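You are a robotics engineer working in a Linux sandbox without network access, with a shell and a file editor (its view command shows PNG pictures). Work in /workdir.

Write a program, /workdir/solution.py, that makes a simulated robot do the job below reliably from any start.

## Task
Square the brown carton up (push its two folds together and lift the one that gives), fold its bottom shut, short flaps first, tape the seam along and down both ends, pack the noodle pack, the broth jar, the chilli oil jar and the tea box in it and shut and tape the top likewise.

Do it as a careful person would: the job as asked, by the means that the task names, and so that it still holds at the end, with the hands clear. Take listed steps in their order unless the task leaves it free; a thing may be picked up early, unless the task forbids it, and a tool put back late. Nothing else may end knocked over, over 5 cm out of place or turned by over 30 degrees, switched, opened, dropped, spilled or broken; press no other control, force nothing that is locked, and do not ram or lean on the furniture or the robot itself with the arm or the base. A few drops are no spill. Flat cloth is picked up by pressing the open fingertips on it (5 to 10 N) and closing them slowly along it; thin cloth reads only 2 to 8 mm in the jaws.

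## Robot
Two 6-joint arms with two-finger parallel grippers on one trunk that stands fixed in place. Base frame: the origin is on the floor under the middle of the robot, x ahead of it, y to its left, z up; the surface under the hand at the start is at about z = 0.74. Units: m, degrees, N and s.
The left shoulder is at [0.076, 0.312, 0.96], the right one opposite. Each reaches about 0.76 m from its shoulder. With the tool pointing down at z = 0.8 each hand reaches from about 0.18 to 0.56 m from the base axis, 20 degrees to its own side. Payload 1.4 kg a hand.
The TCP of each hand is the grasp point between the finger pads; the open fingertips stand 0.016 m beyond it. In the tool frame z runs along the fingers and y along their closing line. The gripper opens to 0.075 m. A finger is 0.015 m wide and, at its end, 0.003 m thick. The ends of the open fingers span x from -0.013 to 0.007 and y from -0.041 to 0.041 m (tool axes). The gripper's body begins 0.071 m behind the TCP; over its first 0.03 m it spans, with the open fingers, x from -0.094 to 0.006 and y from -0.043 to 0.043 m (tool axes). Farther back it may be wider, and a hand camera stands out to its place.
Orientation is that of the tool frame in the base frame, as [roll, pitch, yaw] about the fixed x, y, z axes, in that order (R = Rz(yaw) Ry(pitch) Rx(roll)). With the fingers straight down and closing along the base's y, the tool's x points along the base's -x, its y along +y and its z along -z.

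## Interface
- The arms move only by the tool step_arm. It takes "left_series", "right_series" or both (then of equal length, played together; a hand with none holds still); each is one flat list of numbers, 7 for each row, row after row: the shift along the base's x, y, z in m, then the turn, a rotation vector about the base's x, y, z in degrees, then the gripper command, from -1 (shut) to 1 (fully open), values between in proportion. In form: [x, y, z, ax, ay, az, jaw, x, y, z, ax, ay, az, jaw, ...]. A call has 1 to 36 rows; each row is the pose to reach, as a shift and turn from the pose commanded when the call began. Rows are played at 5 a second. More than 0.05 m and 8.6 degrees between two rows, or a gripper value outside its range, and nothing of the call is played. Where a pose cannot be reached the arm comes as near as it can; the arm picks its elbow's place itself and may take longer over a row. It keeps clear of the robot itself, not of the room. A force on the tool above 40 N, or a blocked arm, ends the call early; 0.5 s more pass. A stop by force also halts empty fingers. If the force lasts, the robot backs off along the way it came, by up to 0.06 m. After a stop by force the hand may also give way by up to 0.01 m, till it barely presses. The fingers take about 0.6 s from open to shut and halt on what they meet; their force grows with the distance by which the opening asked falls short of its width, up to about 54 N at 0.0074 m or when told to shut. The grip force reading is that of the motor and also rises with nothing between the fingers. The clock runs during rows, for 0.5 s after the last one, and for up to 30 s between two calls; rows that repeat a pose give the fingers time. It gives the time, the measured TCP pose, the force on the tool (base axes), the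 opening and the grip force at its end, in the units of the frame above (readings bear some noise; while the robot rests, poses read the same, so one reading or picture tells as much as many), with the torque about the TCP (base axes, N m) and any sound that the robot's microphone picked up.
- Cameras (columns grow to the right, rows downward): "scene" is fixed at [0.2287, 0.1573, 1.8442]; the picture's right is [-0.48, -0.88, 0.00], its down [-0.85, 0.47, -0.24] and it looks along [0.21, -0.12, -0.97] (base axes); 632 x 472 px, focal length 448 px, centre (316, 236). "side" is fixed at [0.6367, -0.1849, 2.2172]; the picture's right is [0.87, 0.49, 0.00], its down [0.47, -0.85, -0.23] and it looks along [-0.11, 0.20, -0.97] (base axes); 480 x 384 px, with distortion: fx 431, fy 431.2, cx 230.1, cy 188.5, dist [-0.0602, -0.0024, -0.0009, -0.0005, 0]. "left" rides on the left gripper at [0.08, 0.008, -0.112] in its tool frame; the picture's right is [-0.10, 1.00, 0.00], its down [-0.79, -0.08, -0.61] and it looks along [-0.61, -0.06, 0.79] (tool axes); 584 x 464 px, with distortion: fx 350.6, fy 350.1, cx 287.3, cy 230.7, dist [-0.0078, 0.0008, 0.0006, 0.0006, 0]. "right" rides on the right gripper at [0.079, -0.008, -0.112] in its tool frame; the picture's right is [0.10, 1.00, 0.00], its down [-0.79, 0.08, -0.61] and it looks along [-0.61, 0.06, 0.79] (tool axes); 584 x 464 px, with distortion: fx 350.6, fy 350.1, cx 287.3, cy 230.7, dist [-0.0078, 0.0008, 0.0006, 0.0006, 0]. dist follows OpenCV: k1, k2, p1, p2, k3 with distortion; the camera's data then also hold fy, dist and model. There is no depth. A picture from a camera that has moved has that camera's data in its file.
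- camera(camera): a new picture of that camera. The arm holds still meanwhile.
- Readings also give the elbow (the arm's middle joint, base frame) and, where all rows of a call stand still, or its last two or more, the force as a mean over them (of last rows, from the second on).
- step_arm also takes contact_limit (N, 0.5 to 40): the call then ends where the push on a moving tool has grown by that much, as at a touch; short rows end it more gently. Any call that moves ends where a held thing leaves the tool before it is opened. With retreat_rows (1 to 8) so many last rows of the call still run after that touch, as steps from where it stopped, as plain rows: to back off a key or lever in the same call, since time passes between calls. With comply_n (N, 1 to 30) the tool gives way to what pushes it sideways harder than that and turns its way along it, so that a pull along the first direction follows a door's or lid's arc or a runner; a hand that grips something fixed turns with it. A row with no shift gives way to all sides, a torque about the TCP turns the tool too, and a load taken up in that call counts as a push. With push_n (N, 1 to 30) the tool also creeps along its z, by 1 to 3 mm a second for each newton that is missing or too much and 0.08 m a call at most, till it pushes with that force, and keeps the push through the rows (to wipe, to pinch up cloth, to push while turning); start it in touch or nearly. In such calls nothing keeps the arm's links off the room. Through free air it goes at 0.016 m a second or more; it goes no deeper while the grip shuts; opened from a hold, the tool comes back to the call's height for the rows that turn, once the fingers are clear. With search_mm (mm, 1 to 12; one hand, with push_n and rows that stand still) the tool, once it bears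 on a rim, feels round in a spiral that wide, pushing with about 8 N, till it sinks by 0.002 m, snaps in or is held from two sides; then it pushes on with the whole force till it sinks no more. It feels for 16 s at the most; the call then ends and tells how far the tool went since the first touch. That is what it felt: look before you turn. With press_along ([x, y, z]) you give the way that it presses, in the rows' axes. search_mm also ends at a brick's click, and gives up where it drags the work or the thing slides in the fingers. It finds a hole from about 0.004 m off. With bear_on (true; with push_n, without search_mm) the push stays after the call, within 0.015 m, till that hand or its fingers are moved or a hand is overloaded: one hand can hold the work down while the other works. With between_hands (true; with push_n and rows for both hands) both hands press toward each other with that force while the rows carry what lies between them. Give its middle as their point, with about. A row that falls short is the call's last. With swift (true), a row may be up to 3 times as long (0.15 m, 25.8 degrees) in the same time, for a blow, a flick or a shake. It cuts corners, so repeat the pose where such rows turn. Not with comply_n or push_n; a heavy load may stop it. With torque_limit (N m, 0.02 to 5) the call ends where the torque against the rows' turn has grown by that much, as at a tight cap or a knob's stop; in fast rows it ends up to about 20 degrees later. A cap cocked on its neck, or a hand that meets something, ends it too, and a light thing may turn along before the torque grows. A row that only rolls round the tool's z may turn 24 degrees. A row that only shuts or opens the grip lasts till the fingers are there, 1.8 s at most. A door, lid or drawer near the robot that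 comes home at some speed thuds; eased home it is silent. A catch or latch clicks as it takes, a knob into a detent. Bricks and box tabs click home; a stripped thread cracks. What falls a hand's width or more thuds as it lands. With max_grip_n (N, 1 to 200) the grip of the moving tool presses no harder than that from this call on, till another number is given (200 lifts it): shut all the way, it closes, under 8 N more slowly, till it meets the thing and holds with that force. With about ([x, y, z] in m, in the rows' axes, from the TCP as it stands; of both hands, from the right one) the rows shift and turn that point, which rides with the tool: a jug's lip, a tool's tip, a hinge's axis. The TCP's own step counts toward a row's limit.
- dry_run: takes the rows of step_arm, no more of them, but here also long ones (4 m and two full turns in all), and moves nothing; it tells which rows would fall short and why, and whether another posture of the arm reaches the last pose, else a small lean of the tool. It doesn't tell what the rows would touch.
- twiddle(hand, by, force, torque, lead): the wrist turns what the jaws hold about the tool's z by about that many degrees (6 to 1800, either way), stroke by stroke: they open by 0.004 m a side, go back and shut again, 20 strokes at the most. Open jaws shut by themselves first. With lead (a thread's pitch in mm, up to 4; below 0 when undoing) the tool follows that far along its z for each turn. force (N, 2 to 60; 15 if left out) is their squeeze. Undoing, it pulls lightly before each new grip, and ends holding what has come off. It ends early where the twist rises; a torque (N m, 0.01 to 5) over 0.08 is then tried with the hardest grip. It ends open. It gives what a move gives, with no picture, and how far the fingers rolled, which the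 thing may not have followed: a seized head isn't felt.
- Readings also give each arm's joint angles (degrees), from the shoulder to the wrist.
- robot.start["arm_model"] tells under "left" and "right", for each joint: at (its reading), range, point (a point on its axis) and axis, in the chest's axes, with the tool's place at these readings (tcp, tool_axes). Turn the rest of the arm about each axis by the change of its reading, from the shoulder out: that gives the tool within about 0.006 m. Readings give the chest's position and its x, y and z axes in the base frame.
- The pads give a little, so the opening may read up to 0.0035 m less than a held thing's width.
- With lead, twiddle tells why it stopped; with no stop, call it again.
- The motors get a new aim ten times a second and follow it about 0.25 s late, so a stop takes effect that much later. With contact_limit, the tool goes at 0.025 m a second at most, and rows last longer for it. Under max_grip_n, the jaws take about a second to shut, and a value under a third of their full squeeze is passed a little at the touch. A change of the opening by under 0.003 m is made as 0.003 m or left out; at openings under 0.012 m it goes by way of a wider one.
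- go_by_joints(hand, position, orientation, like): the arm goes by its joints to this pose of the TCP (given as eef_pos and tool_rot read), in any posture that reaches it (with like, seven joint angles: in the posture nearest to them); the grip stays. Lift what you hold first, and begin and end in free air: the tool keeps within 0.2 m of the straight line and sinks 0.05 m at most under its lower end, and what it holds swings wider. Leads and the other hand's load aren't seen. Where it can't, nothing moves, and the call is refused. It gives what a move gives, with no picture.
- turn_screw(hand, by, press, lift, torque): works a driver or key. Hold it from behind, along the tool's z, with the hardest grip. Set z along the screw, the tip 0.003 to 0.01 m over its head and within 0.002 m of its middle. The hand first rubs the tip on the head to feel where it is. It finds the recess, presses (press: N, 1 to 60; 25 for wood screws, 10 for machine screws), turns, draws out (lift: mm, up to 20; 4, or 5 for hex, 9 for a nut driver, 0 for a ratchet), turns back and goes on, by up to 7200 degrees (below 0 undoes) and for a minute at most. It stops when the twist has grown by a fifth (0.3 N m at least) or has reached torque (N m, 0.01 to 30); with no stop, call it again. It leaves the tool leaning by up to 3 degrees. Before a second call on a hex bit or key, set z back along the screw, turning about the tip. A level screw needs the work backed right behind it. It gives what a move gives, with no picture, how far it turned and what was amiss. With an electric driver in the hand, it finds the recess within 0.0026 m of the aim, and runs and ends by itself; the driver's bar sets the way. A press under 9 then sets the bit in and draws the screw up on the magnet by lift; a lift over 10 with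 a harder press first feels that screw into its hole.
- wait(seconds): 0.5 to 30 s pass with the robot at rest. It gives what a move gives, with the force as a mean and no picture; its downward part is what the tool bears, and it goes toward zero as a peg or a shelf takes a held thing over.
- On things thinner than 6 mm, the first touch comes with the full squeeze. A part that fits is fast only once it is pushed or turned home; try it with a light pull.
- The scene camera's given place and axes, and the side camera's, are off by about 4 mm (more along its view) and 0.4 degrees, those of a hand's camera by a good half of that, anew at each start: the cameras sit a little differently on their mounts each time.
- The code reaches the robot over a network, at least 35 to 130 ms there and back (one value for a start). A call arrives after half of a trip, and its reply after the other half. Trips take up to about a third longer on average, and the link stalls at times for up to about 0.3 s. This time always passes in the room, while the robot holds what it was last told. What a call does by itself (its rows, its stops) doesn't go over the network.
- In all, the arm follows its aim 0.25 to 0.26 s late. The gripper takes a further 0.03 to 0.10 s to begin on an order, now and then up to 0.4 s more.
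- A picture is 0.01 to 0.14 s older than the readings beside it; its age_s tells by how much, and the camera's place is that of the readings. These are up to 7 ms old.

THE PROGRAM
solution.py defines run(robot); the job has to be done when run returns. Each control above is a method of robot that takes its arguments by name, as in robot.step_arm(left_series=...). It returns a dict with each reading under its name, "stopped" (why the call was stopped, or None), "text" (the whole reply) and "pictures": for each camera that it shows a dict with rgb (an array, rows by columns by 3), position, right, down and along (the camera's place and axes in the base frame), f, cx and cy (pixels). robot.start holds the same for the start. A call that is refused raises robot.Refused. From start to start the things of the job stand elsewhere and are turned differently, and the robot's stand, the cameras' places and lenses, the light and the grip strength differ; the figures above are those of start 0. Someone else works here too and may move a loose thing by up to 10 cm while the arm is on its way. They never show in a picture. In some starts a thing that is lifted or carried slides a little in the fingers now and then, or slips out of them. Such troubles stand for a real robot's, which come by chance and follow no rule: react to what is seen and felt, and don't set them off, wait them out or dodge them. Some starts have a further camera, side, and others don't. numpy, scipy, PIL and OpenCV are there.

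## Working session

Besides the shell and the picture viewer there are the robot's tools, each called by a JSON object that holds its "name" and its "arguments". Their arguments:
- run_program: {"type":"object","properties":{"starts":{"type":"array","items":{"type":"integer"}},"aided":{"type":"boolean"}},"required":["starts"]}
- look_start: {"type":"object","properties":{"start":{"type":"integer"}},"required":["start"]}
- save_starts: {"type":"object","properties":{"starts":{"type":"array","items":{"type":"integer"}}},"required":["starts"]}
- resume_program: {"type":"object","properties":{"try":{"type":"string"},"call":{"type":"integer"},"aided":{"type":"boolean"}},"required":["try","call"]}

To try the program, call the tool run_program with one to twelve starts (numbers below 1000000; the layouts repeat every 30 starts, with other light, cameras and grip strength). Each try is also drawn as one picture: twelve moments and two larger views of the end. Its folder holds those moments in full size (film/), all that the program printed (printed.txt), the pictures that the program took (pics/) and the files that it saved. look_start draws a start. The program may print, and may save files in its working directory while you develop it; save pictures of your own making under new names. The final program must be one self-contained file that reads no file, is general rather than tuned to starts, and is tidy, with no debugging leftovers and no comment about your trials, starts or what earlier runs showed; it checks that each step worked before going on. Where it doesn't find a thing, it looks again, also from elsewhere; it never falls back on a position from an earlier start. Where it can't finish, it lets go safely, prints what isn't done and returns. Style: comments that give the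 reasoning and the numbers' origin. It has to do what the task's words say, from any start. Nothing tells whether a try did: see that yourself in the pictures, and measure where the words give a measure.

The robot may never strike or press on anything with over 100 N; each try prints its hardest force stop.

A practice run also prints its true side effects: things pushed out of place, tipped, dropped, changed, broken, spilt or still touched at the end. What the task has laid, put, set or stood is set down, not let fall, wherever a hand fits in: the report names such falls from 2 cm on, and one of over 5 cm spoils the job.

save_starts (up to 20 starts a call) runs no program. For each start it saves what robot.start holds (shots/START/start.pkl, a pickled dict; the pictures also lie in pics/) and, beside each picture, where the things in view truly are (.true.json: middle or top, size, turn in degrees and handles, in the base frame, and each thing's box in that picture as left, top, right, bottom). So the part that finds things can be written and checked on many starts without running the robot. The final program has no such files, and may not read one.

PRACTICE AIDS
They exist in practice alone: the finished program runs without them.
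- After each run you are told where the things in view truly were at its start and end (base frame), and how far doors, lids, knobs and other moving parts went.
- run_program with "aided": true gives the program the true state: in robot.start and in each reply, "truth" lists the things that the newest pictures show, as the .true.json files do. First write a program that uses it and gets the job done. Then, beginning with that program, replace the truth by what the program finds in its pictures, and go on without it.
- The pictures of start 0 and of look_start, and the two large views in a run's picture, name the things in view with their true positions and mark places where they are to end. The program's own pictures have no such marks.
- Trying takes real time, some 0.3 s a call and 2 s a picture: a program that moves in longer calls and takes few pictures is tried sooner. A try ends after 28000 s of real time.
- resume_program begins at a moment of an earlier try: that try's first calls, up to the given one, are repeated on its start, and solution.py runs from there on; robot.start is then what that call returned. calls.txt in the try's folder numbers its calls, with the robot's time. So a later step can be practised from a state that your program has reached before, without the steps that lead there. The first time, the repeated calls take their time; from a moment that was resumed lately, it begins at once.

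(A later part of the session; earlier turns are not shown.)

View /workdir/runs/106_start223/film.png

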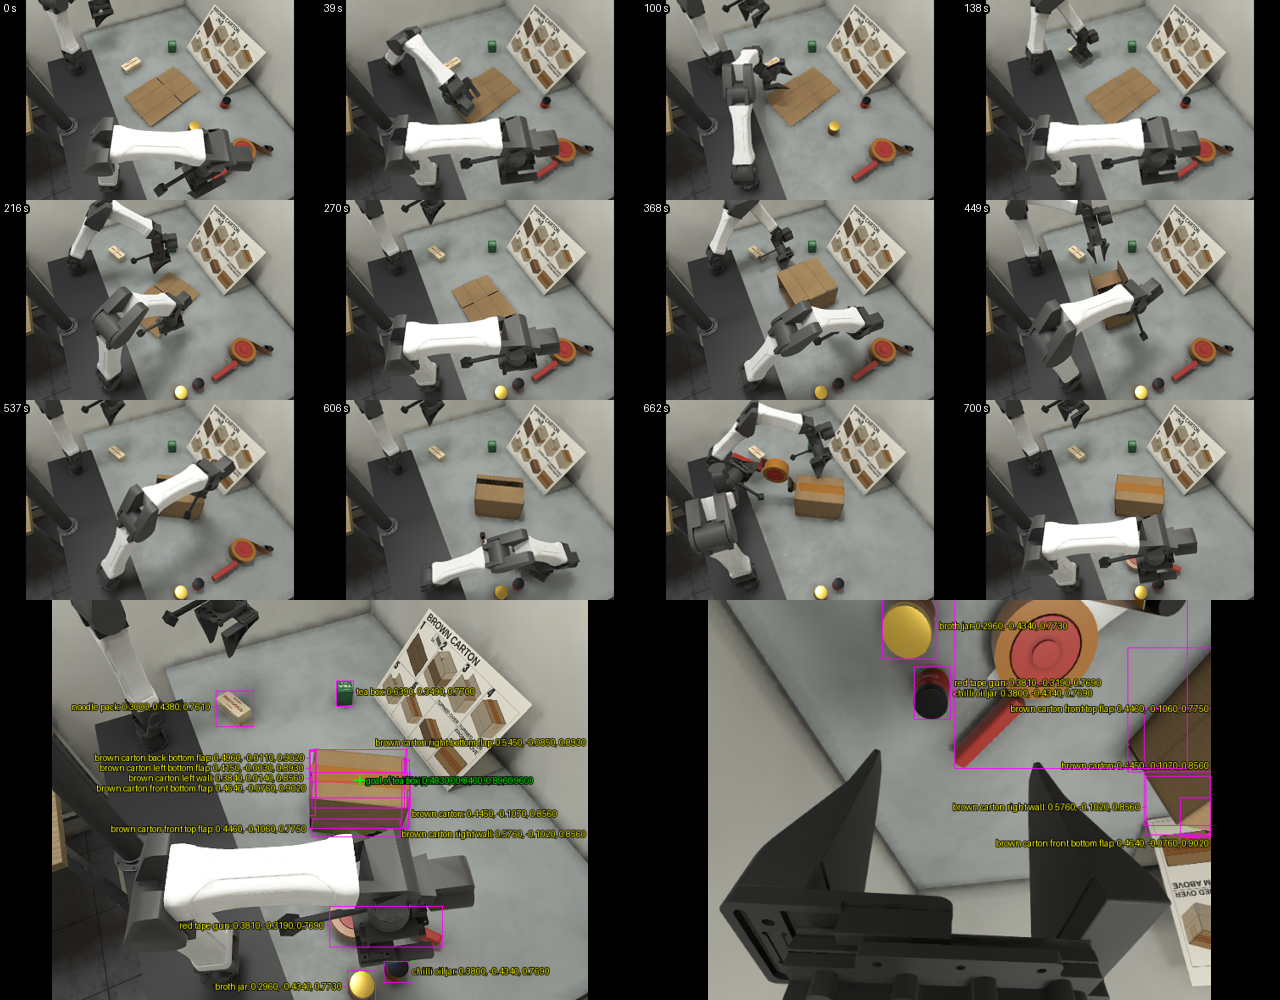

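```bash
cd /workdir && wc -l src/*.py && sed -n 150,260p src/b_motion.py
```

```text
   196 src/a_geom.py
   301 src/b_motion.py
   224 src/c_shapes.py
   396 src/d_vision.py
   124 src/dev.py
   136 src/e_plan.py
   330 src/f_scene.py
   308 src/g_handle.py
   301 src/h_carton.py
   322 src/i_fold.py
   194 src/j_tape.py
    86 src/k_pack.py
    32 src/l_job.py
    11 src/z_run.py
  2961 total
            else:
                q = self.joints(p0 + k * (p1 - p0), turn(k * rv) @ R0)
            return q, f0 + k * (f1 - f0), jaw
        return sample, sum(leg[0] for leg in legs)

    def command(self, q, push, lead, sag):
        J = jacobian(self.side, q, self.point)
        bend = J.T @ push / SPRING
        # With the tool 0.1 m behind its command at a light push, the robot takes the arm for blocked.
        most = max(0.088, 0.006 * norm(push))
        bend = np.degrees(bend) * most / max(most, norm(J @ bend))
        q = np.clip(q + bend + lead + sag, RANGE[:, 0] + 0.7, RANGE[:, 1] - 0.7)
        return fk(self.side, q)

    def rows(self, samples):
        """States (joints, push, jaw, lead, sag, commanded pose) for the samples of a path."""
        out, last, lead = [], self.q, self.lead
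        missing = self.sag - self.droop(self.q)         # a new load is taken up over a few rows
        for q, push, jaw in samples:
            lead = np.clip(lead + 4 * (q - last), -np.maximum(STICK, -lead), np.maximum(STICK, lead))
            missing = missing * max(0.0, 1 - 3 / (abs(missing).sum() + 1e-9))
            sag = self.droop(q) + missing
            out.append((q, push, jaw, lead, sag, self.command(q, push, lead, sag)))
            last = q
        return out

    def bridge(self, row):
        """Rows that lead from where a stop has left the arm to a row of its path."""
        self.cmd = p, R = self.read
        shift, twist = row[-1][0] - p, turn_of(row[-1][1] @ R.T)
        return [(*row[:-1], (p + k * shift, turn(k * twist) @ R)) for k in np.linspace(0, 1, 7)[1:-1]]

    def go(self, *stops, **how):
        return self.rig.go({self: stops}, **how)


class To:
    """A stop on a path: a pose, or joint angles to swing to; what is left out stays as it was."""

    def __init__(self, p=None, R=None, push=None, jaw=None, speed=0.15, spin=35, time=None, q=None):
        self.p, self.R, self.push, self.jaw, self.q = p, R, push, jaw, q
        self.speed, self.spin, self.time = speed, spin, time


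def opening(width):
    """The jaw command for an opening in m."""
    return float(np.clip(width / 0.0375 - 1, -1, 1))


class Rig:
    """The robot with its two hands."""

    def __init__(self, robot):
        self.robot, self.reading = robot, robot.start
        self.hands = self.left, self.right = Hand(self, 'left'), Hand(self, 'right')
        self.heard = ''             # the replies to the last path, which name its sounds

    def go(self, paths, rest=0.2, **options):
        """Play the hands' paths together; False if the robot stopped them."""
        plans = {h: h.path(*stops) for h, stops in paths.items()}
        duration = max(t for _, t in plans.values())
        count = int(np.ceil(duration * 5 - 1e-6))
        for _ in range(8):
            times = duration * np.arange(1, count + 1) / count
            rows = {h: h.rows([f(t) for t in times]) for h, (f, _) in plans.items()}
            excess = max(self.longest_step(h, r) for h, r in rows.items())
            if excess <= 1:
                break
            count = int(np.ceil(count * min(excess * 1.05, 2)))
        else:
            raise Stuck('a path is too abrupt for the arm')
        still = int(round(rest * 5))
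        return self.play({h: r + r[-1:] * still for h, r in rows.items()}, **options)

    @staticmethod
    def longest_step(hand, rows):
        """The longest step between rows, as a share of what the robot takes (0.05 m, 8.6 degrees)."""
        poses = [hand.cmd] + [r[-1] for r in rows]
        return max(max(norm(b[0] - a[0]) / 0.048, norm(turn_of(b[1] @ a[1].T)) / 8.2)
                   for a, b in zip(poses, poses[1:]))

    def play(self, rows, **options):
        self.heard = ''
        while all(rows.values()):
            # A call's turns count from its start, so it must not turn by half a circle or more.
            count = min(36, *map(len, rows.values()))
            while any(norm(turn_of(row[-1][1] @ h.cmd[1].T)) > 150 for h, r in rows.items() for row in r[:count]):
                count -= 1
            series = {}
            for h, r in rows.items():
                p0, R0 = h.cmd
                series[h.side + '_series'] = [float(x) for _, _, jaw, _, _, (p, R) in r[:count]
                                              for x in (*(p - p0), *turn_of(R @ R0.T), jaw)]
                h.q, h.push, h.jaw, h.lead, h.sag, h.cmd = r[count - 1]
            self.reading = self.robot.step_arm(**series, **options)
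            self.heard += self.reading['text']
            stop = self.reading['stopped'] or ''
            if stop:
                # At a stop the robot gives up the commands of both arms, also of one that stood still.
                length = max(map(len, rows.values()))
                rows = {h: rows.get(h, [(h.q, h.push, h.jaw, h.lead, h.sag, h.cmd)] * length) for h in self.hands}
            if any(f'({h.side} hand): the held thing left' in stop and not h.held for h in rows):
                # The robot takes card that was between open fingers for a load: go on from there.
                count = min(count, int(re.search(r'row (\d+)', stop)[1])) - 1
                rows = {h: r[:count] + h.bridge(r[count]) + r[count:] for h, r in rows.items()}
            elif stop or 'out of reach' in self.reading['text']:
                for h in rows:
                    h.adopt() if stop else self.retake(h)
                if 'held thing left' in stop:
                    self.wait(0.6)          # till the jaws have shut on what is left
                return False
```

```bash
cd /workdir && cat src/g_handle.py
```

```text
# ---------------------------------------------------------------- picking and placing

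# The gun in its own axes: the roller, its centre of weight, and the handle just behind the roll.
ROLLER, GUN_WEIGHT, HANDLE = vec(0.141, -0.05, 0), vec(0.012, -0.005, 0.005), vec(-0.044, -0.0174, 0.004)
EASY = 13                           # degrees of slack that make a pose as good as any


class Grasp:
    """A pose of the TCP in a thing's axes, with the width between the jaws there."""

    def __init__(self, p, R, width, spare=0.03):
        self.pose, self.width, self.open = (p, R), width, min(0.075, width + spare)


def grasps(thing):
    """The ways to take a thing by two of its sides, the steepest first."""
    if thing.name == 'tape gun':
        ways = list(itertools.product((0, 0.025), (10, 15, 25, 35, 42), (-1, 1)))
        # Where the handle points away, the hand leans over the roll as far as its body clears it.
        ways += [(0.025, -10, -1), (0.025, -10, 1), (0.025, -25, 1)]
        return [Grasp(HANDLE - back * X, tool(Ry(-tilt) @ -Z, side * X), 0.022) for back, tilt, side in ways]
    found = []
    for tilt in sorted(range(-165, 181, 15), key=abs) + [22, -22, 38, -38, 52, -52]:
        fingers = Ry(-tilt) @ -Z
        # The TCP goes 18 mm in from where the fingers' line enters the thing. On a toppled jar,
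        # the pads have to get past its widest.
        depth = (thing.size / 2 / np.maximum(abs(fingers), 1e-6)).min() - 0.018 if thing.upright else 0.009
        found += [Grasp(-depth * fingers, tool(fingers, side * cross(fingers, Y)), thing.size[1]) for side in (1, -1)]
    # At the end of its reach the hand lies so flat that only a grip near the top keeps the camera up.
    edge = vec(-0.008 if not thing.period else 0.018 - thing.size[0] / 2, 0, thing.size[2] / 2 - 0.01)
    return found + [Grasp(edge, tool(Ry(-tilt) @ -Z, -X), thing.size[1]) for tilt in (45, 50, 55, 59, 62)]


def alike(thing, pose):
    """The poses in which a thing looks the same as in a given one."""
    return [(pose[0], pose[1] @ Rz(a)) for a in np.arange(0, 360, thing.period or 10)]


def turned_at(grasp, poses, angles):
    """Poses turned on the table about the place where a grasp holds them."""
    return [(p + R @ grasp.pose[0] - Rz(a) @ R @ grasp.pose[0], Rz(a) @ R) for p, R in poses for a in angles]


def ease(room, pose, grasp):
    """Degrees of slack with which a hand takes a thing at a pose, comes and goes; 0 if it cannot."""
    p, R = compose(pose, grasp.pose)
    if R[2, 2] > -0.4 or abs(R[2, 1]) > 0.3:
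        return 0
    joints, merit = [], 90
    # Coming and going, the tool may lean a little.
    for there, leeway in ((p, 0), (p - 0.05 * R[:, 2], 8), (p + 0.03 * Z, 8)):
        joints.append(room.hand.solve(there, R))
        merit = min(merit, slack(joints[-1]) + leeway)
        if merit < 4:
            return 0
    return 0 if any((room.gaps(q, grasp.open) < (0.008, 0.03, 0.005)).any() for q in joints[:2]) else merit


def easiest(room, poses, grasp):
    return max(((ease(room, pose, grasp), pose) for pose in poses), key=lambda e: e[0])


def fits(scene, thing, pose):
    """Whether a thing would have 3 cm to spare all round at a pose."""
    points = placed([thing.dots], *pose)[0]
    return all(Solid(part).gap(points, 0) > 0.03 for part in scene.parts(thing))


def places(scene, thing, side, avoid=(), upright=True):
    """Free poses on one side of the table, within the bounds that the stand leaves."""
    solids = [Solid(p) for p in scene.parts(thing)]
    turns = ([Rz(a) for a in np.arange(0, thing.period or 1, 10)] if upright
             else [Rz(a) @ TOPPLED for a in range(90, 271, 30)])
    for x, y in itertools.product(np.arange(0.28, 0.68, 0.02), side * np.arange(0.2, 0.5, 0.02)):
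        for R in turns:
            pose = vec(x, y, TABLE + abs(R[2]) @ thing.size / 2), R
            points = placed([thing.dots], *pose)[0]
            low, high = points.min(0), points.max(0)
            near = (s for s in solids if (s.low < high + 0.03).all() and (s.high > low - 0.03).all())
            if (low[0] > 0.245 and high[0] < 0.69 and low[1] > scene.sides[0] + 0.01 and high[1] < scene.sides[1] - 0.01
                    and all(s.gap(points, 0) > 0.003 for s in avoid) and all(s.gap(points, 0) > 0.03 for s in near)):
                yield pose


def beyond(thing, pose=None):
    """The leaflet is at least this far, if a hand keeps to the robot's side of a thing."""
    return max(0.66, placed([thing.dots], *(pose or thing.pose()))[0][:, 0].max() + 0.03)


def plan_move(scene, hand, thing, goals, back=0):
    """For the first of some goals that can be reached: the pose taken, the grasp, the pose left."""
    room, starts = scene.room(hand, thing, back=max(back, beyond(thing))), []
    # Where no square grip is in reach, the shutting jaws turn a packet toward themselves.
    for askew in [(0,)] + [(-a, a) for a in (10, 15, 20, 24, 28) if thing.period in (90, 180)]:
        starts = starts or [(merit, pose, grasp) for grasp in grasps(thing) for merit, pose
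                            in [easiest(room, turned_at(grasp, alike(thing, thing.pose()), askew), grasp)] if merit]
    for goal in goals if starts else ():
        plans = [(min(first, second, EASY), start, grasp, end) for first, start, grasp in starts
                 for second, end in [easiest(room, alike(thing, goal), grasp)] if second]
        if plans:
            return max(plans, key=lambda plan: plan[0])[1:]
    return None


def plan_staging(scene, hand, thing, wanted, near, area, upright=True):
    """A move to a place outside an area and near a point, where the thing can be taken as wanted."""
    room = scene.room(hand, thing)
    spots = sorted(places(scene, thing, hand.sign, area, upright), key=lambda pose: norm(pose[0][:2] - near))
    return plan_move(scene, hand, thing, (spot for spot in spots if not wanted
                                          or any(easiest(room, alike(thing, spot), g)[0] > EASY for g in wanted)))


def pick(scene, hand, thing, pose, grasp):
    """Take a thing and lift it; False if it has to be planned anew, because it was not there."""
    hand.point = TCP
    p, R = compose(pose, grasp.pose)
    scene.reach({hand: (p - 0.05 * R[:, 2], R)}, jaw=opening(0.075 if thing.size[1] < 0.06 else grasp.open),
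                back=beyond(thing))
    # A last look from close by tells where it is against the fingers, and whether it was moved.
    before, yaw = thing.centre, thing.yaw
    fit = scene.follow(thing, [scene.shoot(scene.cameras[hand.side], thing)], thing.spread)
    if fit.good:
        if thing is scene.gun and fit.doubt[:2].max() > 2:
            # Only the handle's parallel edges show, and they do not tell where along it the hand is.
            axis = thing.pose()[1][:2, 0]
            slide = (fit.state - thing.state)[:2] @ axis
            fit.state[:2] -= (abs(slide) < 30) * (slide - np.clip(slide, -4, 4)) * axis
        thing.state = fit.state
    elif norm(thing.missed - before) > 0.01:        # else it has been found here again since
        thing.missed = before
        scene.locate(thing)
    turned = wrap(thing.yaw - yaw, thing.sweep) if thing.sweep else 0
    if norm(thing.centre - before) > 0.015 or abs(turned) > 10:
        return False
    pose = pose[0] + thing.centre - before + fit.good * 0.8 * fit.sag * Z, Rz(turned) @ pose[1]
    p, R = compose(pose, grasp.pose)
    hand.go(To(p - 0.04 * R[:, 2], R, jaw=opening(grasp.open)), To(p - 0.02 * R[:, 2], speed=0.08), To(p, speed=0.04))
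    if norm(hand.at - hand.aim) < 0.018:            # else a finger has landed on it
        scene.rig.settle(hand)
        # The gun needs the hardest grip against its overhang; packets and jars need little.
        hand.go(To(jaw=-1, time=1.0), rest=0.4, max_grip_n=200 if thing is scene.gun else 12)
    if hand.jaw > -1 or not grasp.width - 0.012 < hand.width < grasp.width + 0.005:
        hand.go(To(jaw=opening(grasp.open), time=0.8), To(p - 0.05 * R[:, 2]))
        return False
    # Shutting centres the thing between the jaws.
    centre = compose(inverse(hand.tcp), pose)[0]
    nominal = inverse(grasp.pose)
    thing.grip = vec(centre[0], nominal[0][1], centre[2]), nominal[1]
    hand.held, thing.taken = thing, thing.taken + [pose]
    thing.gauged = scene.gauge(hand) if thing is scene.gun else None
    hand.load = thing.weight, compose(thing.grip, (GUN_WEIGHT if thing is scene.gun else TCP, np.eye(3)))[0]
    hand.go(To(p + 0.03 * Z, speed=0.06))
    if not hand.holds:
        raise Slipped
    return True


def forget_load(hand):
    if hand.held:
        hand.held.grip = None
    hand.held, hand.load = None, (0.0, TCP)


def release(hand, pose, width):
    """Set down what the hand holds, just below it, and open the jaws to a width."""
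    thing, (p, R) = hand.held, compose(pose, inverse(hand.held.grip))
    hand.go(To(p + 0.006 * Z, R, speed=0.06), To(p, push=-1.5 * Z, speed=0.03), rest=0.4)
    if not hand.holds:
        raise Slipped
    thing.lay(UPRIGHT if pose[1][2, 2] > 0.5 else TOPPLED)
    thing.put(pose[0], heading(pose[1][:, 0 if thing.upright else 2]))
    forget_load(hand)
    hand.go(To(hand.at, push=0 * Z, time=0.4), To(jaw=opening(width), time=0.6), rest=0.4)


def put_down(scene, hand, pose, grasp):
    hand.point = TCP
    p, R = compose(pose, inverse(hand.held.grip))
    scene.reach({hand: (p + 0.03 * Z, R)}, back=max(beyond(hand.held), beyond(hand.held, pose)))
    release(hand, pose, grasp.open)
    hand.go(To(p - 0.05 * R[:, 2] + 0.01 * Z, speed=0.1))


def put_aside(scene, hand, near, best=()):
    """Set what a hand holds down: at a best pose, out of the way near a point, or where there is room."""
    thing = hand.held
    room, grasp = scene.room(hand, thing), Grasp(*inverse(thing.grip), hand.width)

    def spots():
        for poses, area in ((best, work_area(scene)), (thing.taken[-1:], ())):
            yield from (pose for pose in poses if fits(scene, thing, pose))
            yield from sorted(places(scene, thing, hand.sign, area), key=lambda pose: norm(pose[0][:2] - near))
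    found = (pose for spot in spots() for merit, pose in [easiest(room, alike(thing, spot), grasp)] if merit > 8)
    put_down(scene, hand, next(found, thing.taken[-1]), grasp)


def retrying(scene, hand, thing, step):
    """Repeat a step with a thing until it says that it is done; find the thing anew after a mishap."""
    for _ in range(8):
        try:
            if step():
                return
        except (Slipped, Lost):
            forget_load(hand)
            hand.point = TCP
            hand.go(To(hand.aim + 0.03 * Z, push=0 * Z, jaw=1))
            scene.rest(hand)
            if thing in scene.goods:
                thing.rests = [UPRIGHT, TOPPLED]
            scene.find([thing], [scene.shoot(c) for c in scene.fixed + [scene.cameras[hand.side]]], [hand])
    raise Stuck(f'the {thing.name} cannot be handled')


def carry_out(scene, hand, thing, plan):
    start, grasp, end = plan
    if not pick(scene, hand, thing, start, grasp):
        return False
    put_down(scene, hand, end, grasp)
    return True


def plan_pick(scene, hand, thing, wanted):
    room = scene.room(hand, thing, back=beyond(thing))
    return next(((pose, grasp) for grasp in wanted
                 for merit, pose in [easiest(room, alike(thing, thing.pose()), grasp)] if merit > 9), None)


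def plan_detour(scene, hand, thing, area):
    """Where a toppled thing cannot be brought to its place: a move that stands it up, or readies it for that."""
    if thing.upright:
        return None
    near, fingers = vec(0.45, 0.3 * hand.sign), Ry(-45) @ -Z
    # Lying with its top toward the robot, it is taken at 45 degrees and set down at 45 the other way.
    righting = [Grasp(-0.009 * fingers, tool(fingers, side * cross(fingers, Y)), thing.size[1]) for side in (1, -1)]
    return plan_staging(scene, hand, thing, [], near, area) or plan_staging(scene, hand, thing, righting, near, area, False)


def take(scene, hand, thing, wanted, near, area=()):
    """Get a thing into the hand in a wanted grasp, setting it down near a point first if need be."""
    plan = plan_pick(scene, hand, thing, wanted)
    if plan:
        return pick(scene, hand, thing, *plan)
    plan = plan_staging(scene, hand, thing, wanted, near, area) or plan_detour(scene, hand, thing, area)
    if not plan:
        raise scene.out_of_reach('the ' + thing.name)
    carry_out(scene, hand, thing, plan)
    return False


def hand_for(scene, thing):
    """The packets stand on the left, the jars and the gun on the right."""
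    return scene.left if thing.period in (90, 180) else scene.right


def work_area(scene):
    """Where carton and hands will go: squared, turned over, swung round, taped, and pulled in."""
    carton, heights = scene.carton, (0.6, 0.9)
    area = [block((0.18, 0.56), (-0.365, 0.365), heights), block((0.3, 0.47), (-0.385, 0.385), heights),
            drum(*FLAT_AT[:2], heights, 0.47), drum(0.6, -0.125, heights, 0.2), drum(*TAPE_AT[:2], heights, 0.34)]
    if carton.state[SHEAR] < 20:
        corners = np.vstack(carton.parts()) - carton.centre
        area.append(np.vstack([level(c, z) + 1.1 * corners for c in (carton.centre, FLAT_AT) for z in heights]))
    return [Solid(part) for part in area]


def packing_grasps(thing):
    """From above and shallow, so that the hand fits into the carton: (tilt, off the middle, depth)."""
    tilt, off, depth = {'noodle pack': (-3, 0.018, 0.004), 'broth jar': (10, 0, 0.015),
                        'chilli oil jar': (11, 0, 0.01), 'tea box': (12, 0, 0.01)}[thing.name]
    return [Grasp(vec(off, 0, thing.size[2] / 2 - depth), tool(Ry(-tilt) @ -Z, -X), thing.size[1])]


def in_area(thing, pose, area):
    return any(s.gap(placed([thing.dots], *pose)[0], 0) < -0.008 for s in area)


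def plan_aside(scene, thing, area):
    hand = hand_for(scene, thing)
    if thing is scene.gun:
        # Where the jars have taken all the room, it goes back to a place that it came from.
        plans = (plan_move(scene, hand, thing, [pose], beyond(thing, pose)) for pose in thing.taken[::-1]
                 if fits(scene, thing, pose) and not in_area(thing, pose, area))
        return plan_staging(scene, hand, thing, [], vec(0.42, -0.45), area) or next(filter(None, plans), None)
    # Best is a place near the robot, from which it can later be taken from straight above.
    near = vec(0.3, 0.45 * hand.sign)
    return (plan_staging(scene, hand, thing, packing_grasps(thing), near, area)
            or plan_staging(scene, hand, thing, [], near, area) or plan_detour(scene, hand, thing, area))


def clear_away(scene):
    """Move the things that stand where the carton will be worked on to the sides."""
    area = work_area(scene)
    for _ in range(12):
        things = [scene.gun] + sorted((t for t in scene.goods if t in scene.known), key=lambda t: t.centre[0])
        things = [t for t in things if in_area(t, t.pose(), area)]
        if not things:
            return
        thing = next((t for t in things if plan_aside(scene, t, area)), None)
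        if not thing:
            raise Stuck(f'there is no room for the {things[0].name}')

        def step():
            plan = plan_aside(scene, thing, area)
            return not plan or carry_out(scene, hand_for(scene, thing), thing, plan)
        retrying(scene, hand_for(scene, thing), thing, step)
    raise Stuck('the table cannot be cleared')
```

```bash
cd /workdir && sed -n 1,150p src/b_motion.py && sed -n 260,301p src/b_motion.py
```

```text
# ---------------------------------------------------------------- moving


class Stuck(Exception):
    """A step cannot be done."""


class Lost(Stuck):
    """A thing is not where, or not as, it should be."""


class Slipped(Stuck):
    """A hand has lost what it held."""


class Hand:
    """One arm: where it is meant to be, and what is commanded to get it there.

    Joint angles are kept as the robot reads them, places as they truly are. The command leads
    the wanted angles by the friction's lag and by the bend that the wanted push needs, so a path
    is given as places and forces of a working point of the tool.
    """

    def __init__(self, rig, side):
        self.rig, self.side, self.sign = rig, side, SIDE[side]
        self.error = np.zeros(len(ARM_SPREAD))
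        self.jaw = opening(self.width)
        self.point = TIP
        self.load = (0.0, TCP)      # the weight held, and where in the tool's axes it hangs
        self.held = None
        self.adopt()

    def adopt(self):
        """Take the measured pose as the commanded one, as the robot does after a stop."""
        self.cmd, self.q = self.read, self.measured
        self.lead, self.sag, self.push = np.zeros(6), np.zeros(6), np.zeros(3)

    def droop(self, q):
        """Degrees by which the load bends the joints."""
        return np.degrees(self.load[0] * jacobian(self.side, q, self.load[1])[2] / SPRING)

    def pose(self, q):
        return true_pose(self.side, q, self.error, self.load)

    def solve(self, p, R):
        """Read joint angles that truly bring the TCP to a pose, or None."""
        back = turn(-self.error[9:12])
        base = mount(self.side)
        q = ik(self.side, base + back @ (p - base - self.error[6:9] / 1000), back @ R)
        return None if q is None else q - joint_error(self.side, q - self.error[:6], self.error, self.load)

    @property
    def read(self):
        r = self.rig.reading
        R = Rotation.from_euler('xyz', r[self.side + '_tool_rot'], degrees=True).as_matrix()
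        return np.array(r[self.side + '_eef_pos'], float), R

    @property
    def measured(self):
        """Joint angles from the pose's reading, which is finer than their own."""
        q = ik(self.side, *self.read)
        return np.delete(self.rig.reading[self.side + '_joint angles'], 2) if q is None else q

    @property
    def tcp(self):
        return self.pose(self.measured)

    @property
    def at(self):
        """Measured place of the working point."""
        p, R = self.tcp
        return p + R @ self.point

    @property
    def aim(self):
        """Wanted place of the working point."""
        p, R = self.pose(self.q)
        return p + R @ self.point

    @property
    def R(self):
        return self.pose(self.q)[1]

    @property
    def width(self):
        return self.rig.reading[self.side + '_width']

    @property
    def holds(self):
        """Whether the jaws, told to shut, are kept apart by something."""
        return self.width > 0.012

    @property
    def give(self):
        """How far the working point gives way to a force, as a matrix in m/N."""
        J = jacobian(self.side, self.measured, self.point)
        return J / SPRING @ J.T

    @property
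    def force(self):
        """What the working point pushes with, from how far it lags behind its command."""
        q = self.measured
        bend = np.radians(ik(self.side, *self.cmd) - q - self.lead - self.droop(q))
        return np.linalg.solve(self.give, jacobian(self.side, q, self.point) @ bend)

    def joints(self, p, R):
        """Joint angles that bring the working point to p; at the edge of reach the tool leans."""
        q = self.solve(p - R @ self.point, R)
        if q is not None and (LIMITS[0] <= q).all() and (q <= LIMITS[1]).all() and q[2] > BENT:
            return q

        def miss(q):
            there, axes = self.pose(q)
            return np.r_[5000 * (there + axes @ self.point - p), turn_of(axes @ R.T), max(0, BENT - q[2]) / 2]
        first = np.clip(self.q if q is None else q, LIMITS[0] + 0.1, LIMITS[1] - 0.1)
        fit = least_squares(miss, first, bounds=LIMITS, xtol=1e-5)
        if norm(fit.fun) > 40:
            raise Stuck(f'the {self.side} arm does not reach {np.round(p, 3)}')
        return fit.x

    def path(self, *stops):
        """A function of time giving (joints, push, jaw) along the stops, and its duration."""
        legs, q, p, R, push, jaw = [], self.q, self.aim, self.R, self.push, self.jaw
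        for s in stops:
            if s.q is None:
                p1, R1 = p if s.p is None else s.p, R if s.R is None else s.R
                swing = None
            else:
                p1, R1 = self.pose(s.q)
                p1 = p1 + R1 @ self.point
                swing = (self.joints(p, R) if q is None else q, s.q)
            push1 = push if s.push is None else np.asarray(s.push, float)
            jaw = jaw if s.jaw is None else s.jaw
            rv = turn_of(R1 @ R.T)
            time = s.time or max(0.2, norm(p1 - p) / s.speed, norm(rv) / s.spin,
                                 norm(push1 - push) / 15)
            legs.append((time, p, p1, R, rv, push, push1, jaw, swing))
            q, p, R, push = s.q, p1, R1, push1

        def sample(t):
            for leg in legs:
                if t <= leg[0] + 1e-6 or leg is legs[-1]:
                    break
                t -= leg[0]
            time, p0, p1, R0, rv, f0, f1, jaw, swing = leg
            k = min(1.0, t / time)
            if swing:
                q = swing[0] + k * (swing[1] - swing[0])
            else:
                return False
            rows = {h: r[count:] for h, r in rows.items()}
        return True

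    def retake(self, hand):
        """After a row fell short the commanded pose is not known, so the measured one is ordered."""
        hand.adopt()
        p, rot, q = (list(self.reading[hand.side + key]) for key in ('_eef_pos', '_tool_rot', '_joint angles'))
        with contextlib.suppress(self.robot.Refused):
            self.reading = self.robot.go_by_joints(hand=hand.side, position=p, orientation=rot, like=q)

    def settle(self, *hands, within=0.002, tries=3):
        """In free air: nudge each joint that friction left short until the point is in place."""
        for _ in range(tries):
            rows = {}
            for h in hands:
                if norm(h.at - h.aim) > within:
                    miss = h.q - h.measured
                    same_way = miss * h.lead > 0
                    lead = np.where(same_way, h.lead + miss, np.sign(miss) * STICK * 0.9)
                    lead = np.clip(np.where(abs(miss) > 0.12, lead, h.lead), -3, 3)
                    rows[h] = [(h.q, h.push, h.jaw, now, h.sag, h.command(h.q, h.push, now, h.sag))
                               for now in ((h.lead + lead) / 2, lead, lead)]
            if not rows or not self.play(rows):
                return

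    def insist(self):
        """Both hands slide something: they push on sideways until their points are in place."""
        for _ in range(3):
            misses = np.array([level(h.aim - h.at) for h in self.hands])
            # How far apart they are is up to the thing.
            between = unit(level(self.left.at - self.right.at))
            misses -= np.outer((0.5, -0.5), (misses[0] - misses[1]) @ between * between)
            if np.linalg.norm(misses, axis=1).max() < 0.005:
                return
            # Sideways the arms give by 7 mm a newton.
            self.go({h: [To(push=h.push + miss / 0.007, time=0.4)] for h, miss in zip(self.hands, misses)}, rest=0.4)

    def wait(self, seconds):
        self.reading = self.robot.wait(seconds=seconds)
```

```bash
cd /workdir && cat exp/f.py; ./mk all.py && tail -30 solution.py && cat src/k_pack.py src/l_job.py
```

```text
FIRST=10; LAST=10; UNTIL=[55,55,55,55,55,55,44]
    print(*a,file=open('notes.txt','a'))

def gunerr():
    sc=SCENE[0]; t=truth().get('red tape gun'); g=sc.gun
    if t is None or g.grip is None: return 'gun -'
    p,G=compose(sc.right.tcp,g.grip); a,n=seam(sc.carton); e=np.array(t['centre'])-p; hd=np.array(t['handles'][0])-np.array(t['centre'])
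    m=G@vec(-.0934,-.0182,0)
    i=truth().get('inside'); ro=f" roller {1000*(np.array(t['centre'])+G@ROLLER-1.4*(hd-m)-(i['top'] if i else sc.carton.centre))@n:.0f}"
    return f"gun e(s,l,z) {np.round(1000*vec(e@a,e@n,e[2])).astype(int)}{ro} handle {np.round(1000*vec((hd-m)@a,(hd-m)@n,(hd-m)[2])).astype(int)} tilt {t['tilt']}"
def itemerr(h):
    t=truth().get(h.held.name)
    return '-' if t is None else f"e{np.round(1000*(vec(*t['centre'])-compose(h.tcp,h.held.grip)[0]))} tilt {t['tilt']}"
def packed():
    sc=SCENE[0]; t=truth('scene'); K=sc.rig.robot.known; i=K['brown carton inside']; a=Rz(wrap(i['yaw']-90,180)+90)@X; n=cross(a,Z); o=f"{i['top']} {i['yaw']}"
    for g in sc.goods:
        if g not in sc.known and g.name in t: d=vec(*t[g.name]['centre'])-i['top']; o+=f" | {g.name[:3]} {d@a*1e3:.0f},{d@n*1e3:.0f},{d[2]*1e3:.0f} tilt {t[g.name]['tilt']}"+(f" yaw {wrap(t[g.name]['yaw']-i['yaw'],g.period):.0f}" if g.period else '')
    return o

CK=['survey','clear','square','stood','shorts','longs','taped','upright','packed','tshorts','tlongs','ttaped','back']
def main(sc, extra):
    first=FIRST if 'FIRST' in globals() else extra or 0
    if not sc.gun.taken and getattr(sc.gun,'home',None): sc.gun.taken=[sc.gun.home]
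    if not sc.gun.taken and first>6: sc.gun.taken=[sc.gun.pose()]
    o=[]
    try:
        for k in range(first, min(len(STEPS), globals().get('LAST',99)+1)):
            STEP[0]=k; STEPS[k][1](sc); STEP[0]=k+1; checkpoint(CK[k]); o.append(f'{CK[k]}:{sc.rig.robot.n}')
            if k<2: note(errors())
    finally: print(' '.join(o), f't={sc.rig.robot.clock:.0f} cpu={time.process_time():.0f}')
    let_go(sc)


# ---------------------------------------------------------------- packing

# Each thing's place along and across the seam (m), its heading from the seam's, and by how many
# degrees the hand leans it toward the robot. The hands then pass walls and neighbours by 6 mm.
SLOTS = {'noodle pack': (0.016, 0.033, 180, 19), 'broth jar': (-0.077, 0, 0, 0),
         'chilli oil jar': (-0.021, -0.037, -90, 0), 'tea box': (0.039, -0.032, -90, 0)}
FLOOR = TABLE + 0.01                # two layers of card that lie loosely


def slot(carton, thing, leant=True):
    """A thing's pose in the carton; leant, it stands on its near lower edge."""
    along, across = seam(carton)
    s, l, yaw, lean = SLOTS[thing.name]
    R = Rz(heading(along) + yaw)
    edge = -thing.size[1] / 2 * across - thing.size[2] / 2 * Z
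    tip = turn(-lean * leant * along)
    return level(carton.centre + s * along + l * across, FLOOR + thing.size[2] / 2) + edge - tip @ edge, tip @ R


def lower_in(scene, hand, thing):
    """Set what the hand holds into its slot; False, and out again, if it meets something on the way."""
    carton, hand.point = scene.carton, TCP
    over = (HINGE[0] + FLAP + 0.025 + carton.centre[2] - FLOOR) * Z
    p, R = compose(slot(carton, thing), inverse(thing.grip))
    scene.reach({hand: (p + over, R)})
    before = carton.centre
    with contextlib.suppress(Lost):
        scene.locate(carton)
    note('moved', 1000*(carton.centre-before), cstate())
    if norm(carton.centre - before) > 0.015:
        return False
    p, R = compose(slot(carton, thing), inverse(thing.grip))
    # In steps of 3 cm, a hand that lands on an edge presses with 12 N at the most.
    for k in np.linspace(1, 0.05, 7):
        hand.go(To(p + k * over, R, speed=0.06))
        if not hand.holds:
            raise Slipped
        note(thing.name, np.round(1000*(hand.at-hand.aim)), hand.width, cstate().split('shear')[-1], itemerr(hand))
        if hand.at[2] - hand.aim[2] > 0.012:
            hand.go(To(p + over, speed=0.08))
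            return False
        if k > 0.8:
            scene.rig.settle(hand)
    release(hand, slot(carton, thing), thing.size[1] + 0.009)
    note('released', np.round(1000*(hand.at-p)), hand.width, cstate().split('shear')[-1])
    hand.go(To(p - vec(0.012, 0.012, 0.025) * R[:, 2], speed=0.04), To(p + over - 0.02 * Z, speed=0.08))
    return True


def in_slot(scene, thing):
    """Whether something other than the carton's floor shows where a thing should stand."""
    span = np.linspace(-0.3, 0.3, 5)
    points = placed([block(span, span, (0.5,)) * thing.size], *slot(scene.carton, thing, False))[0]
    names = scene.sight(points[:, None], 0.4)[1]
    note('in slot', thing.name, np.mean(names == NAMES.index('card')))
    return np.mean(names == NAMES.index('card')) < 0.75


def pack(scene):
    for thing in scene.goods:
        hand = hand_for(scene, thing)
        if thing not in scene.known:
            continue

        def step():
            if hand.held and norm(level(scene.carton.centre - FOLD_AT)) > 0.04:
                put_aside(scene, hand, vec(0.32, 0.4 * hand.sign))          # both hands have to fetch the carton
            if not hand.held:
                bring(scene, FOLD_AT, 90, 1 if thing is scene.goods[0] else 1.6)    # part full, it is best left alone
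                scene.rest()
                area = [Solid(block((0.2, 0.5), (-0.2, 0.2), (0.6, 0.9)))]
                if not take(scene, hand, thing, packing_grasps(thing), vec(0.32, 0.3 * hand.sign), area):
                    return False
            watch(scene)
            if norm(level(scene.carton.centre - FOLD_AT)) > 0.04 or not lower_in(scene, hand, thing):
                return False
            scene.known.remove(thing)
            scene.rest(hand)
            if not in_slot(scene, thing):
                raise Lost(f'the {thing.name} is not in the carton')
            return True
        retrying(scene, hand, thing, step)
        checkpoint(thing.name[:3])
    note(packed())


# ---------------------------------------------------------------- the job

STEPS = [('find the things', Scene.survey),
         ('make room', clear_away),
         ('square the carton up', square_up),
         ('stand it up', stand_up),
         ('fold the short bottom flaps', fold_shorts),
         ('fold the long bottom flaps', fold_longs),
         ('tape the bottom', tape),
         ('turn the carton over', turn_over),
         ('pack the goods', pack),
         ('fold the short top flaps', fold_shorts),
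         ('fold the long top flaps', fold_longs),
         ('tape the top', tape),
         ('put the tape gun back', put_back)]


def let_go(scene):
    """Take the pressure off, set down what is held, and raise the hands clear of everything."""
    failures = (Stuck, scene.rig.robot.Refused)
    for hand in scene.hands:
        with contextlib.suppress(*failures):
            if hand.push.any():
                back_off(scene, {hand: 0.04 * Z})
    for hand in scene.hands:
        with contextlib.suppress(*failures):
            if hand.held and hand.holds:
                put_aside(scene, hand, vec(0.4, 0.45 * hand.sign), hand.held.taken[:1])
            forget_load(hand)
            scene.rest(hand, jaw=1)
```

{"name": "run_program", "arguments": {"starts": [223,225], "aided": true}}

```text
start 223: the program ran to its end; ended at 1237 s after 664 calls; force stops 0; side effects: none; picture: runs/107_start223/film.png
truly, at the start (base frame, m): noodle pack middle [0.35, 0.31, 0.761], turned 17.0 degrees; brown carton inside top [0.499, 0.112, 0.813], turned -165.0 degrees; broth jar middle [0.485, -0.205, 0.773], turned 42.0 degrees; chilli oil jar middle [0.712, -0.144, 0.769], turned -132.0 degrees; tea box middle [0.639, 0.349, 0.77], turned 161.0 degrees; red tape gun middle [0.597, -0.405, 0.769], turned 7.0 degrees
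truly, at the end (base frame, m): brown carton middle [0.524, 0.021, 0.787], turned -31.0 degrees; brown carton back wall middle [0.446, -0.1, 0.787], turned to 87.7 degrees (shut 90.0, open 0.0); brown carton back top flap middle [0.464, -0.069, 0.833], turned to 90.3 degrees (shut 90.0, open 0.0); red tape gun middle [0.603, -0.402, 0.769], turned 7.0 degrees; brown carton right top flap middle [0.551, -0.078, 0.829], turned to 90.0 degrees (shut 90.0, open 0.0); brown carton left wall middle [0.389, 0.018, 0.787], turned to 92.3 degrees (shut 90.0, open 0.0)
truly, parts that move: brown carton back bottom flap turns from 90 (shut) to 0 (open) degrees: 0 at the start, -15.5 to 90.9 on the way, 90 at the end; brown carton right bottom flap turns from 90 (shut) to 0 (open) degrees: -0 at the start, -0 to 162.8 on the way, 89.7 at the end; brown carton front bottom flap turns from 90 (shut) to 0 (open) degrees: 0 at the start, -0.1 to 90.6 on the way, 90 at the end; brown carton left bottom flap turns from 90 (shut) to 0 (open) degrees: 0 at the start, 0 to 162.2 on the way, 89.7 at the end; brown carton right top flap turns from 90 (shut) to 0 (open) degrees: -0 at the start, -0.4 to 105.1 on the way, 90 at the end; brown carton back wall turns from 90 (shut) to 0 (open) degrees: 178 at the start, 45 to 178 on the way, 87.7 at the end; brown carton left wall turns from 90 (shut) to 0 (open) degrees: 2 at the start, 2 to 135 on the way, 92.3 at the end; brown carton front top flap turns from 90 (shut) to 0 (open) degrees: 0 at the start, 0 to 90.4 on the way, 90.3 at the end
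survey:47 clear:85 square:129 stood:137 shorts:168 longs:229 taped:299 upright:357 packed:499 tshorts:516 tlongs:567 ttaped:642 back:662 t=1233 cpu=55

start 225: the program ran to its end; ended at 1419 s after 763 calls; force stops 0; side effects: none; picture: runs/107_start225/film.png
truly, at the start (base frame, m): brown carton middle [0.449, 0.086, 0.742], turned -65.0 degrees; noodle pack middle [0.467, 0.285, 0.761], turned 29.0 degrees; brown carton inside top [0.413, 0.069, 0.813], turned -65.0 degrees; broth jar middle [0.675, 0.015, 0.773], turned 65.0 degrees; chilli oil jar middle [0.517, -0.244, 0.769], turned -36.0 degrees; tea box middle [0.639, 0.271, 0.77], turned -28.0 degrees; brown carton front bottom flap middle [0.375, 0.051, 0.742], turned to 0.0 degrees (shut 90.0, open 0.0); brown carton back bottom flap middle [0.434, -0.076, 0.751], turned to 0.0 degrees (shut 90.0, open 0.0); brown carton left bottom flap middle [0.362, 0.089, 0.748], turned to 0.0 degrees (shut 90.0, open 0.0); brown carton right bottom flap middle [0.455, -0.11, 0.744], turned to -0.0 degrees (shut 90.0, open 0.0); brown carton left wall middle [0.432, 0.122, 0.748], turned to 2.0 degrees (shut 90.0, open 0.0); brown carton back wall middle [0.508, -0.041, 0.751], turned to 178.0 degrees (shut 90.0, open 0.0); brown carton left top flap middle [0.502, 0.155, 0.748], turned to 0.0 degrees (shut 90.0, open 0.0); brown carton front top flap middle [0.522, 0.12, 0.742], turned to 0.0 degrees (shut 90.0, open 0.0); brown carton back top flap middle [0.582, -0.007, 0.751], turned to 0.0 degrees (shut 90.0, open 0.0)
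truly, at the end (base frame, m): brown carton middle [0.519, 0.022, 0.787], turned -32.0 degrees; red tape gun middle [0.507, -0.394, 0.769], turned 20.0 degrees; brown carton back wall middle [0.439, -0.097, 0.787], turned to 87.7 degrees (shut 90.0, open 0.0); brown carton back top flap middle [0.458, -0.067, 0.833], turned to 90.3 degrees (shut 90.0, open 0.0); brown carton right top flap middle [0.545, -0.077, 0.829], turned to 90.0 degrees (shut 90.0, open 0.0)
truly, parts that move: brown carton front bottom flap turns from 90 (shut) to 0 (open) degrees: 0 at the start, 0 to 90.6 on the way, 90 at the end; brown carton back bottom flap turns from 90 (shut) to 0 (open) degrees: 0 at the start, -16.5 to 90.9 on the way, 90 at the end; brown carton left bottom flap turns from 90 (shut) to 0 (open) degrees: 0 at the start, 0 to 163 on the way, 89.7 at the end; brown carton right bottom flap turns from 90 (shut) to 0 (open) degrees: -0 at the start, -0.1 to 162.9 on the way, 89.7 at the end; brown carton left wall turns from 90 (shut) to 0 (open) degrees: 2 at the start, 2 to 135 on the way, 92.3 at the end; brown carton back wall turns from 90 (shut) to 0 (open) degrees: 178 at the start, 45 to 178 on the way, 87.7 at the end; brown carton left top flap turns from 90 (shut) to 0 (open) degrees: 0 at the start, 0 to 105.8 on the way, 90 at the end; brown carton front top flap turns from 90 (shut) to 0 (open) degrees: 0 at the start, 0 to 90.4 on the way, 90.3 at the end
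survey:48 clear:89 square:183 stood:191 shorts:217 longs:268 taped:332 upright:387 packed:594 tshorts:610 tlongs:669 ttaped:741 back:761 t=1415 cpu=71
slack 219l:-9 221l:-1 321l:-90 353l:-1 356l:2 369l:0 401l:-3
```

```bash
cd /workdir && cat runs/106_start225/printed.txt; sed -n '405,440p' runs/106_start225/calls.txt | cut -c1-260; ls runs/106_start225/ runs/106_start225/pics | tail -22
```

```text
Stopped, because a path is too abrupt for the arm. Not done: pack the goods; fold the short top flaps; fold the long top flaps; tape the top; put the tape gun back
405 785.1 s camera
406 785.3 s camera
407 786.7 s step_arm
408 788.1 s step_arm
409 789.3 s step_arm
410 790.6 s step_arm
411 791.8 s step_arm
412 793.2 s step_arm
413 794.6 s step_arm
414 796.0 s step_arm
415 797.4 s step_arm
416 798.8 s step_arm
417 800.2 s step_arm
418 802.4 s step_arm
419 805.7 s step_arm
420 810.1 s step_arm
421 810.2 s camera
422 810.4 s camera
423 810.5 s camera
424 812.0 s step_arm
425 817.2 s step_arm
426 818.4 s step_arm
427 819.6 s step_arm
428 820.8 s step_arm
429 821.0 s camera
430 823.0 s step_arm
431 827.2 s step_arm
427_right.json
427_right.png
428_side.json
428_side.png
432_left.json
432_left.png
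438_scene.json
438_scene.png
439_side.json
439_side.png
442_side.json
442_side.png
443_scene.json
443_scene.png
458_scene.json
458_scene.png
459_scene.json
459_scene.png
460_side.json
460_side.png
466_right.json
466_right.png
```

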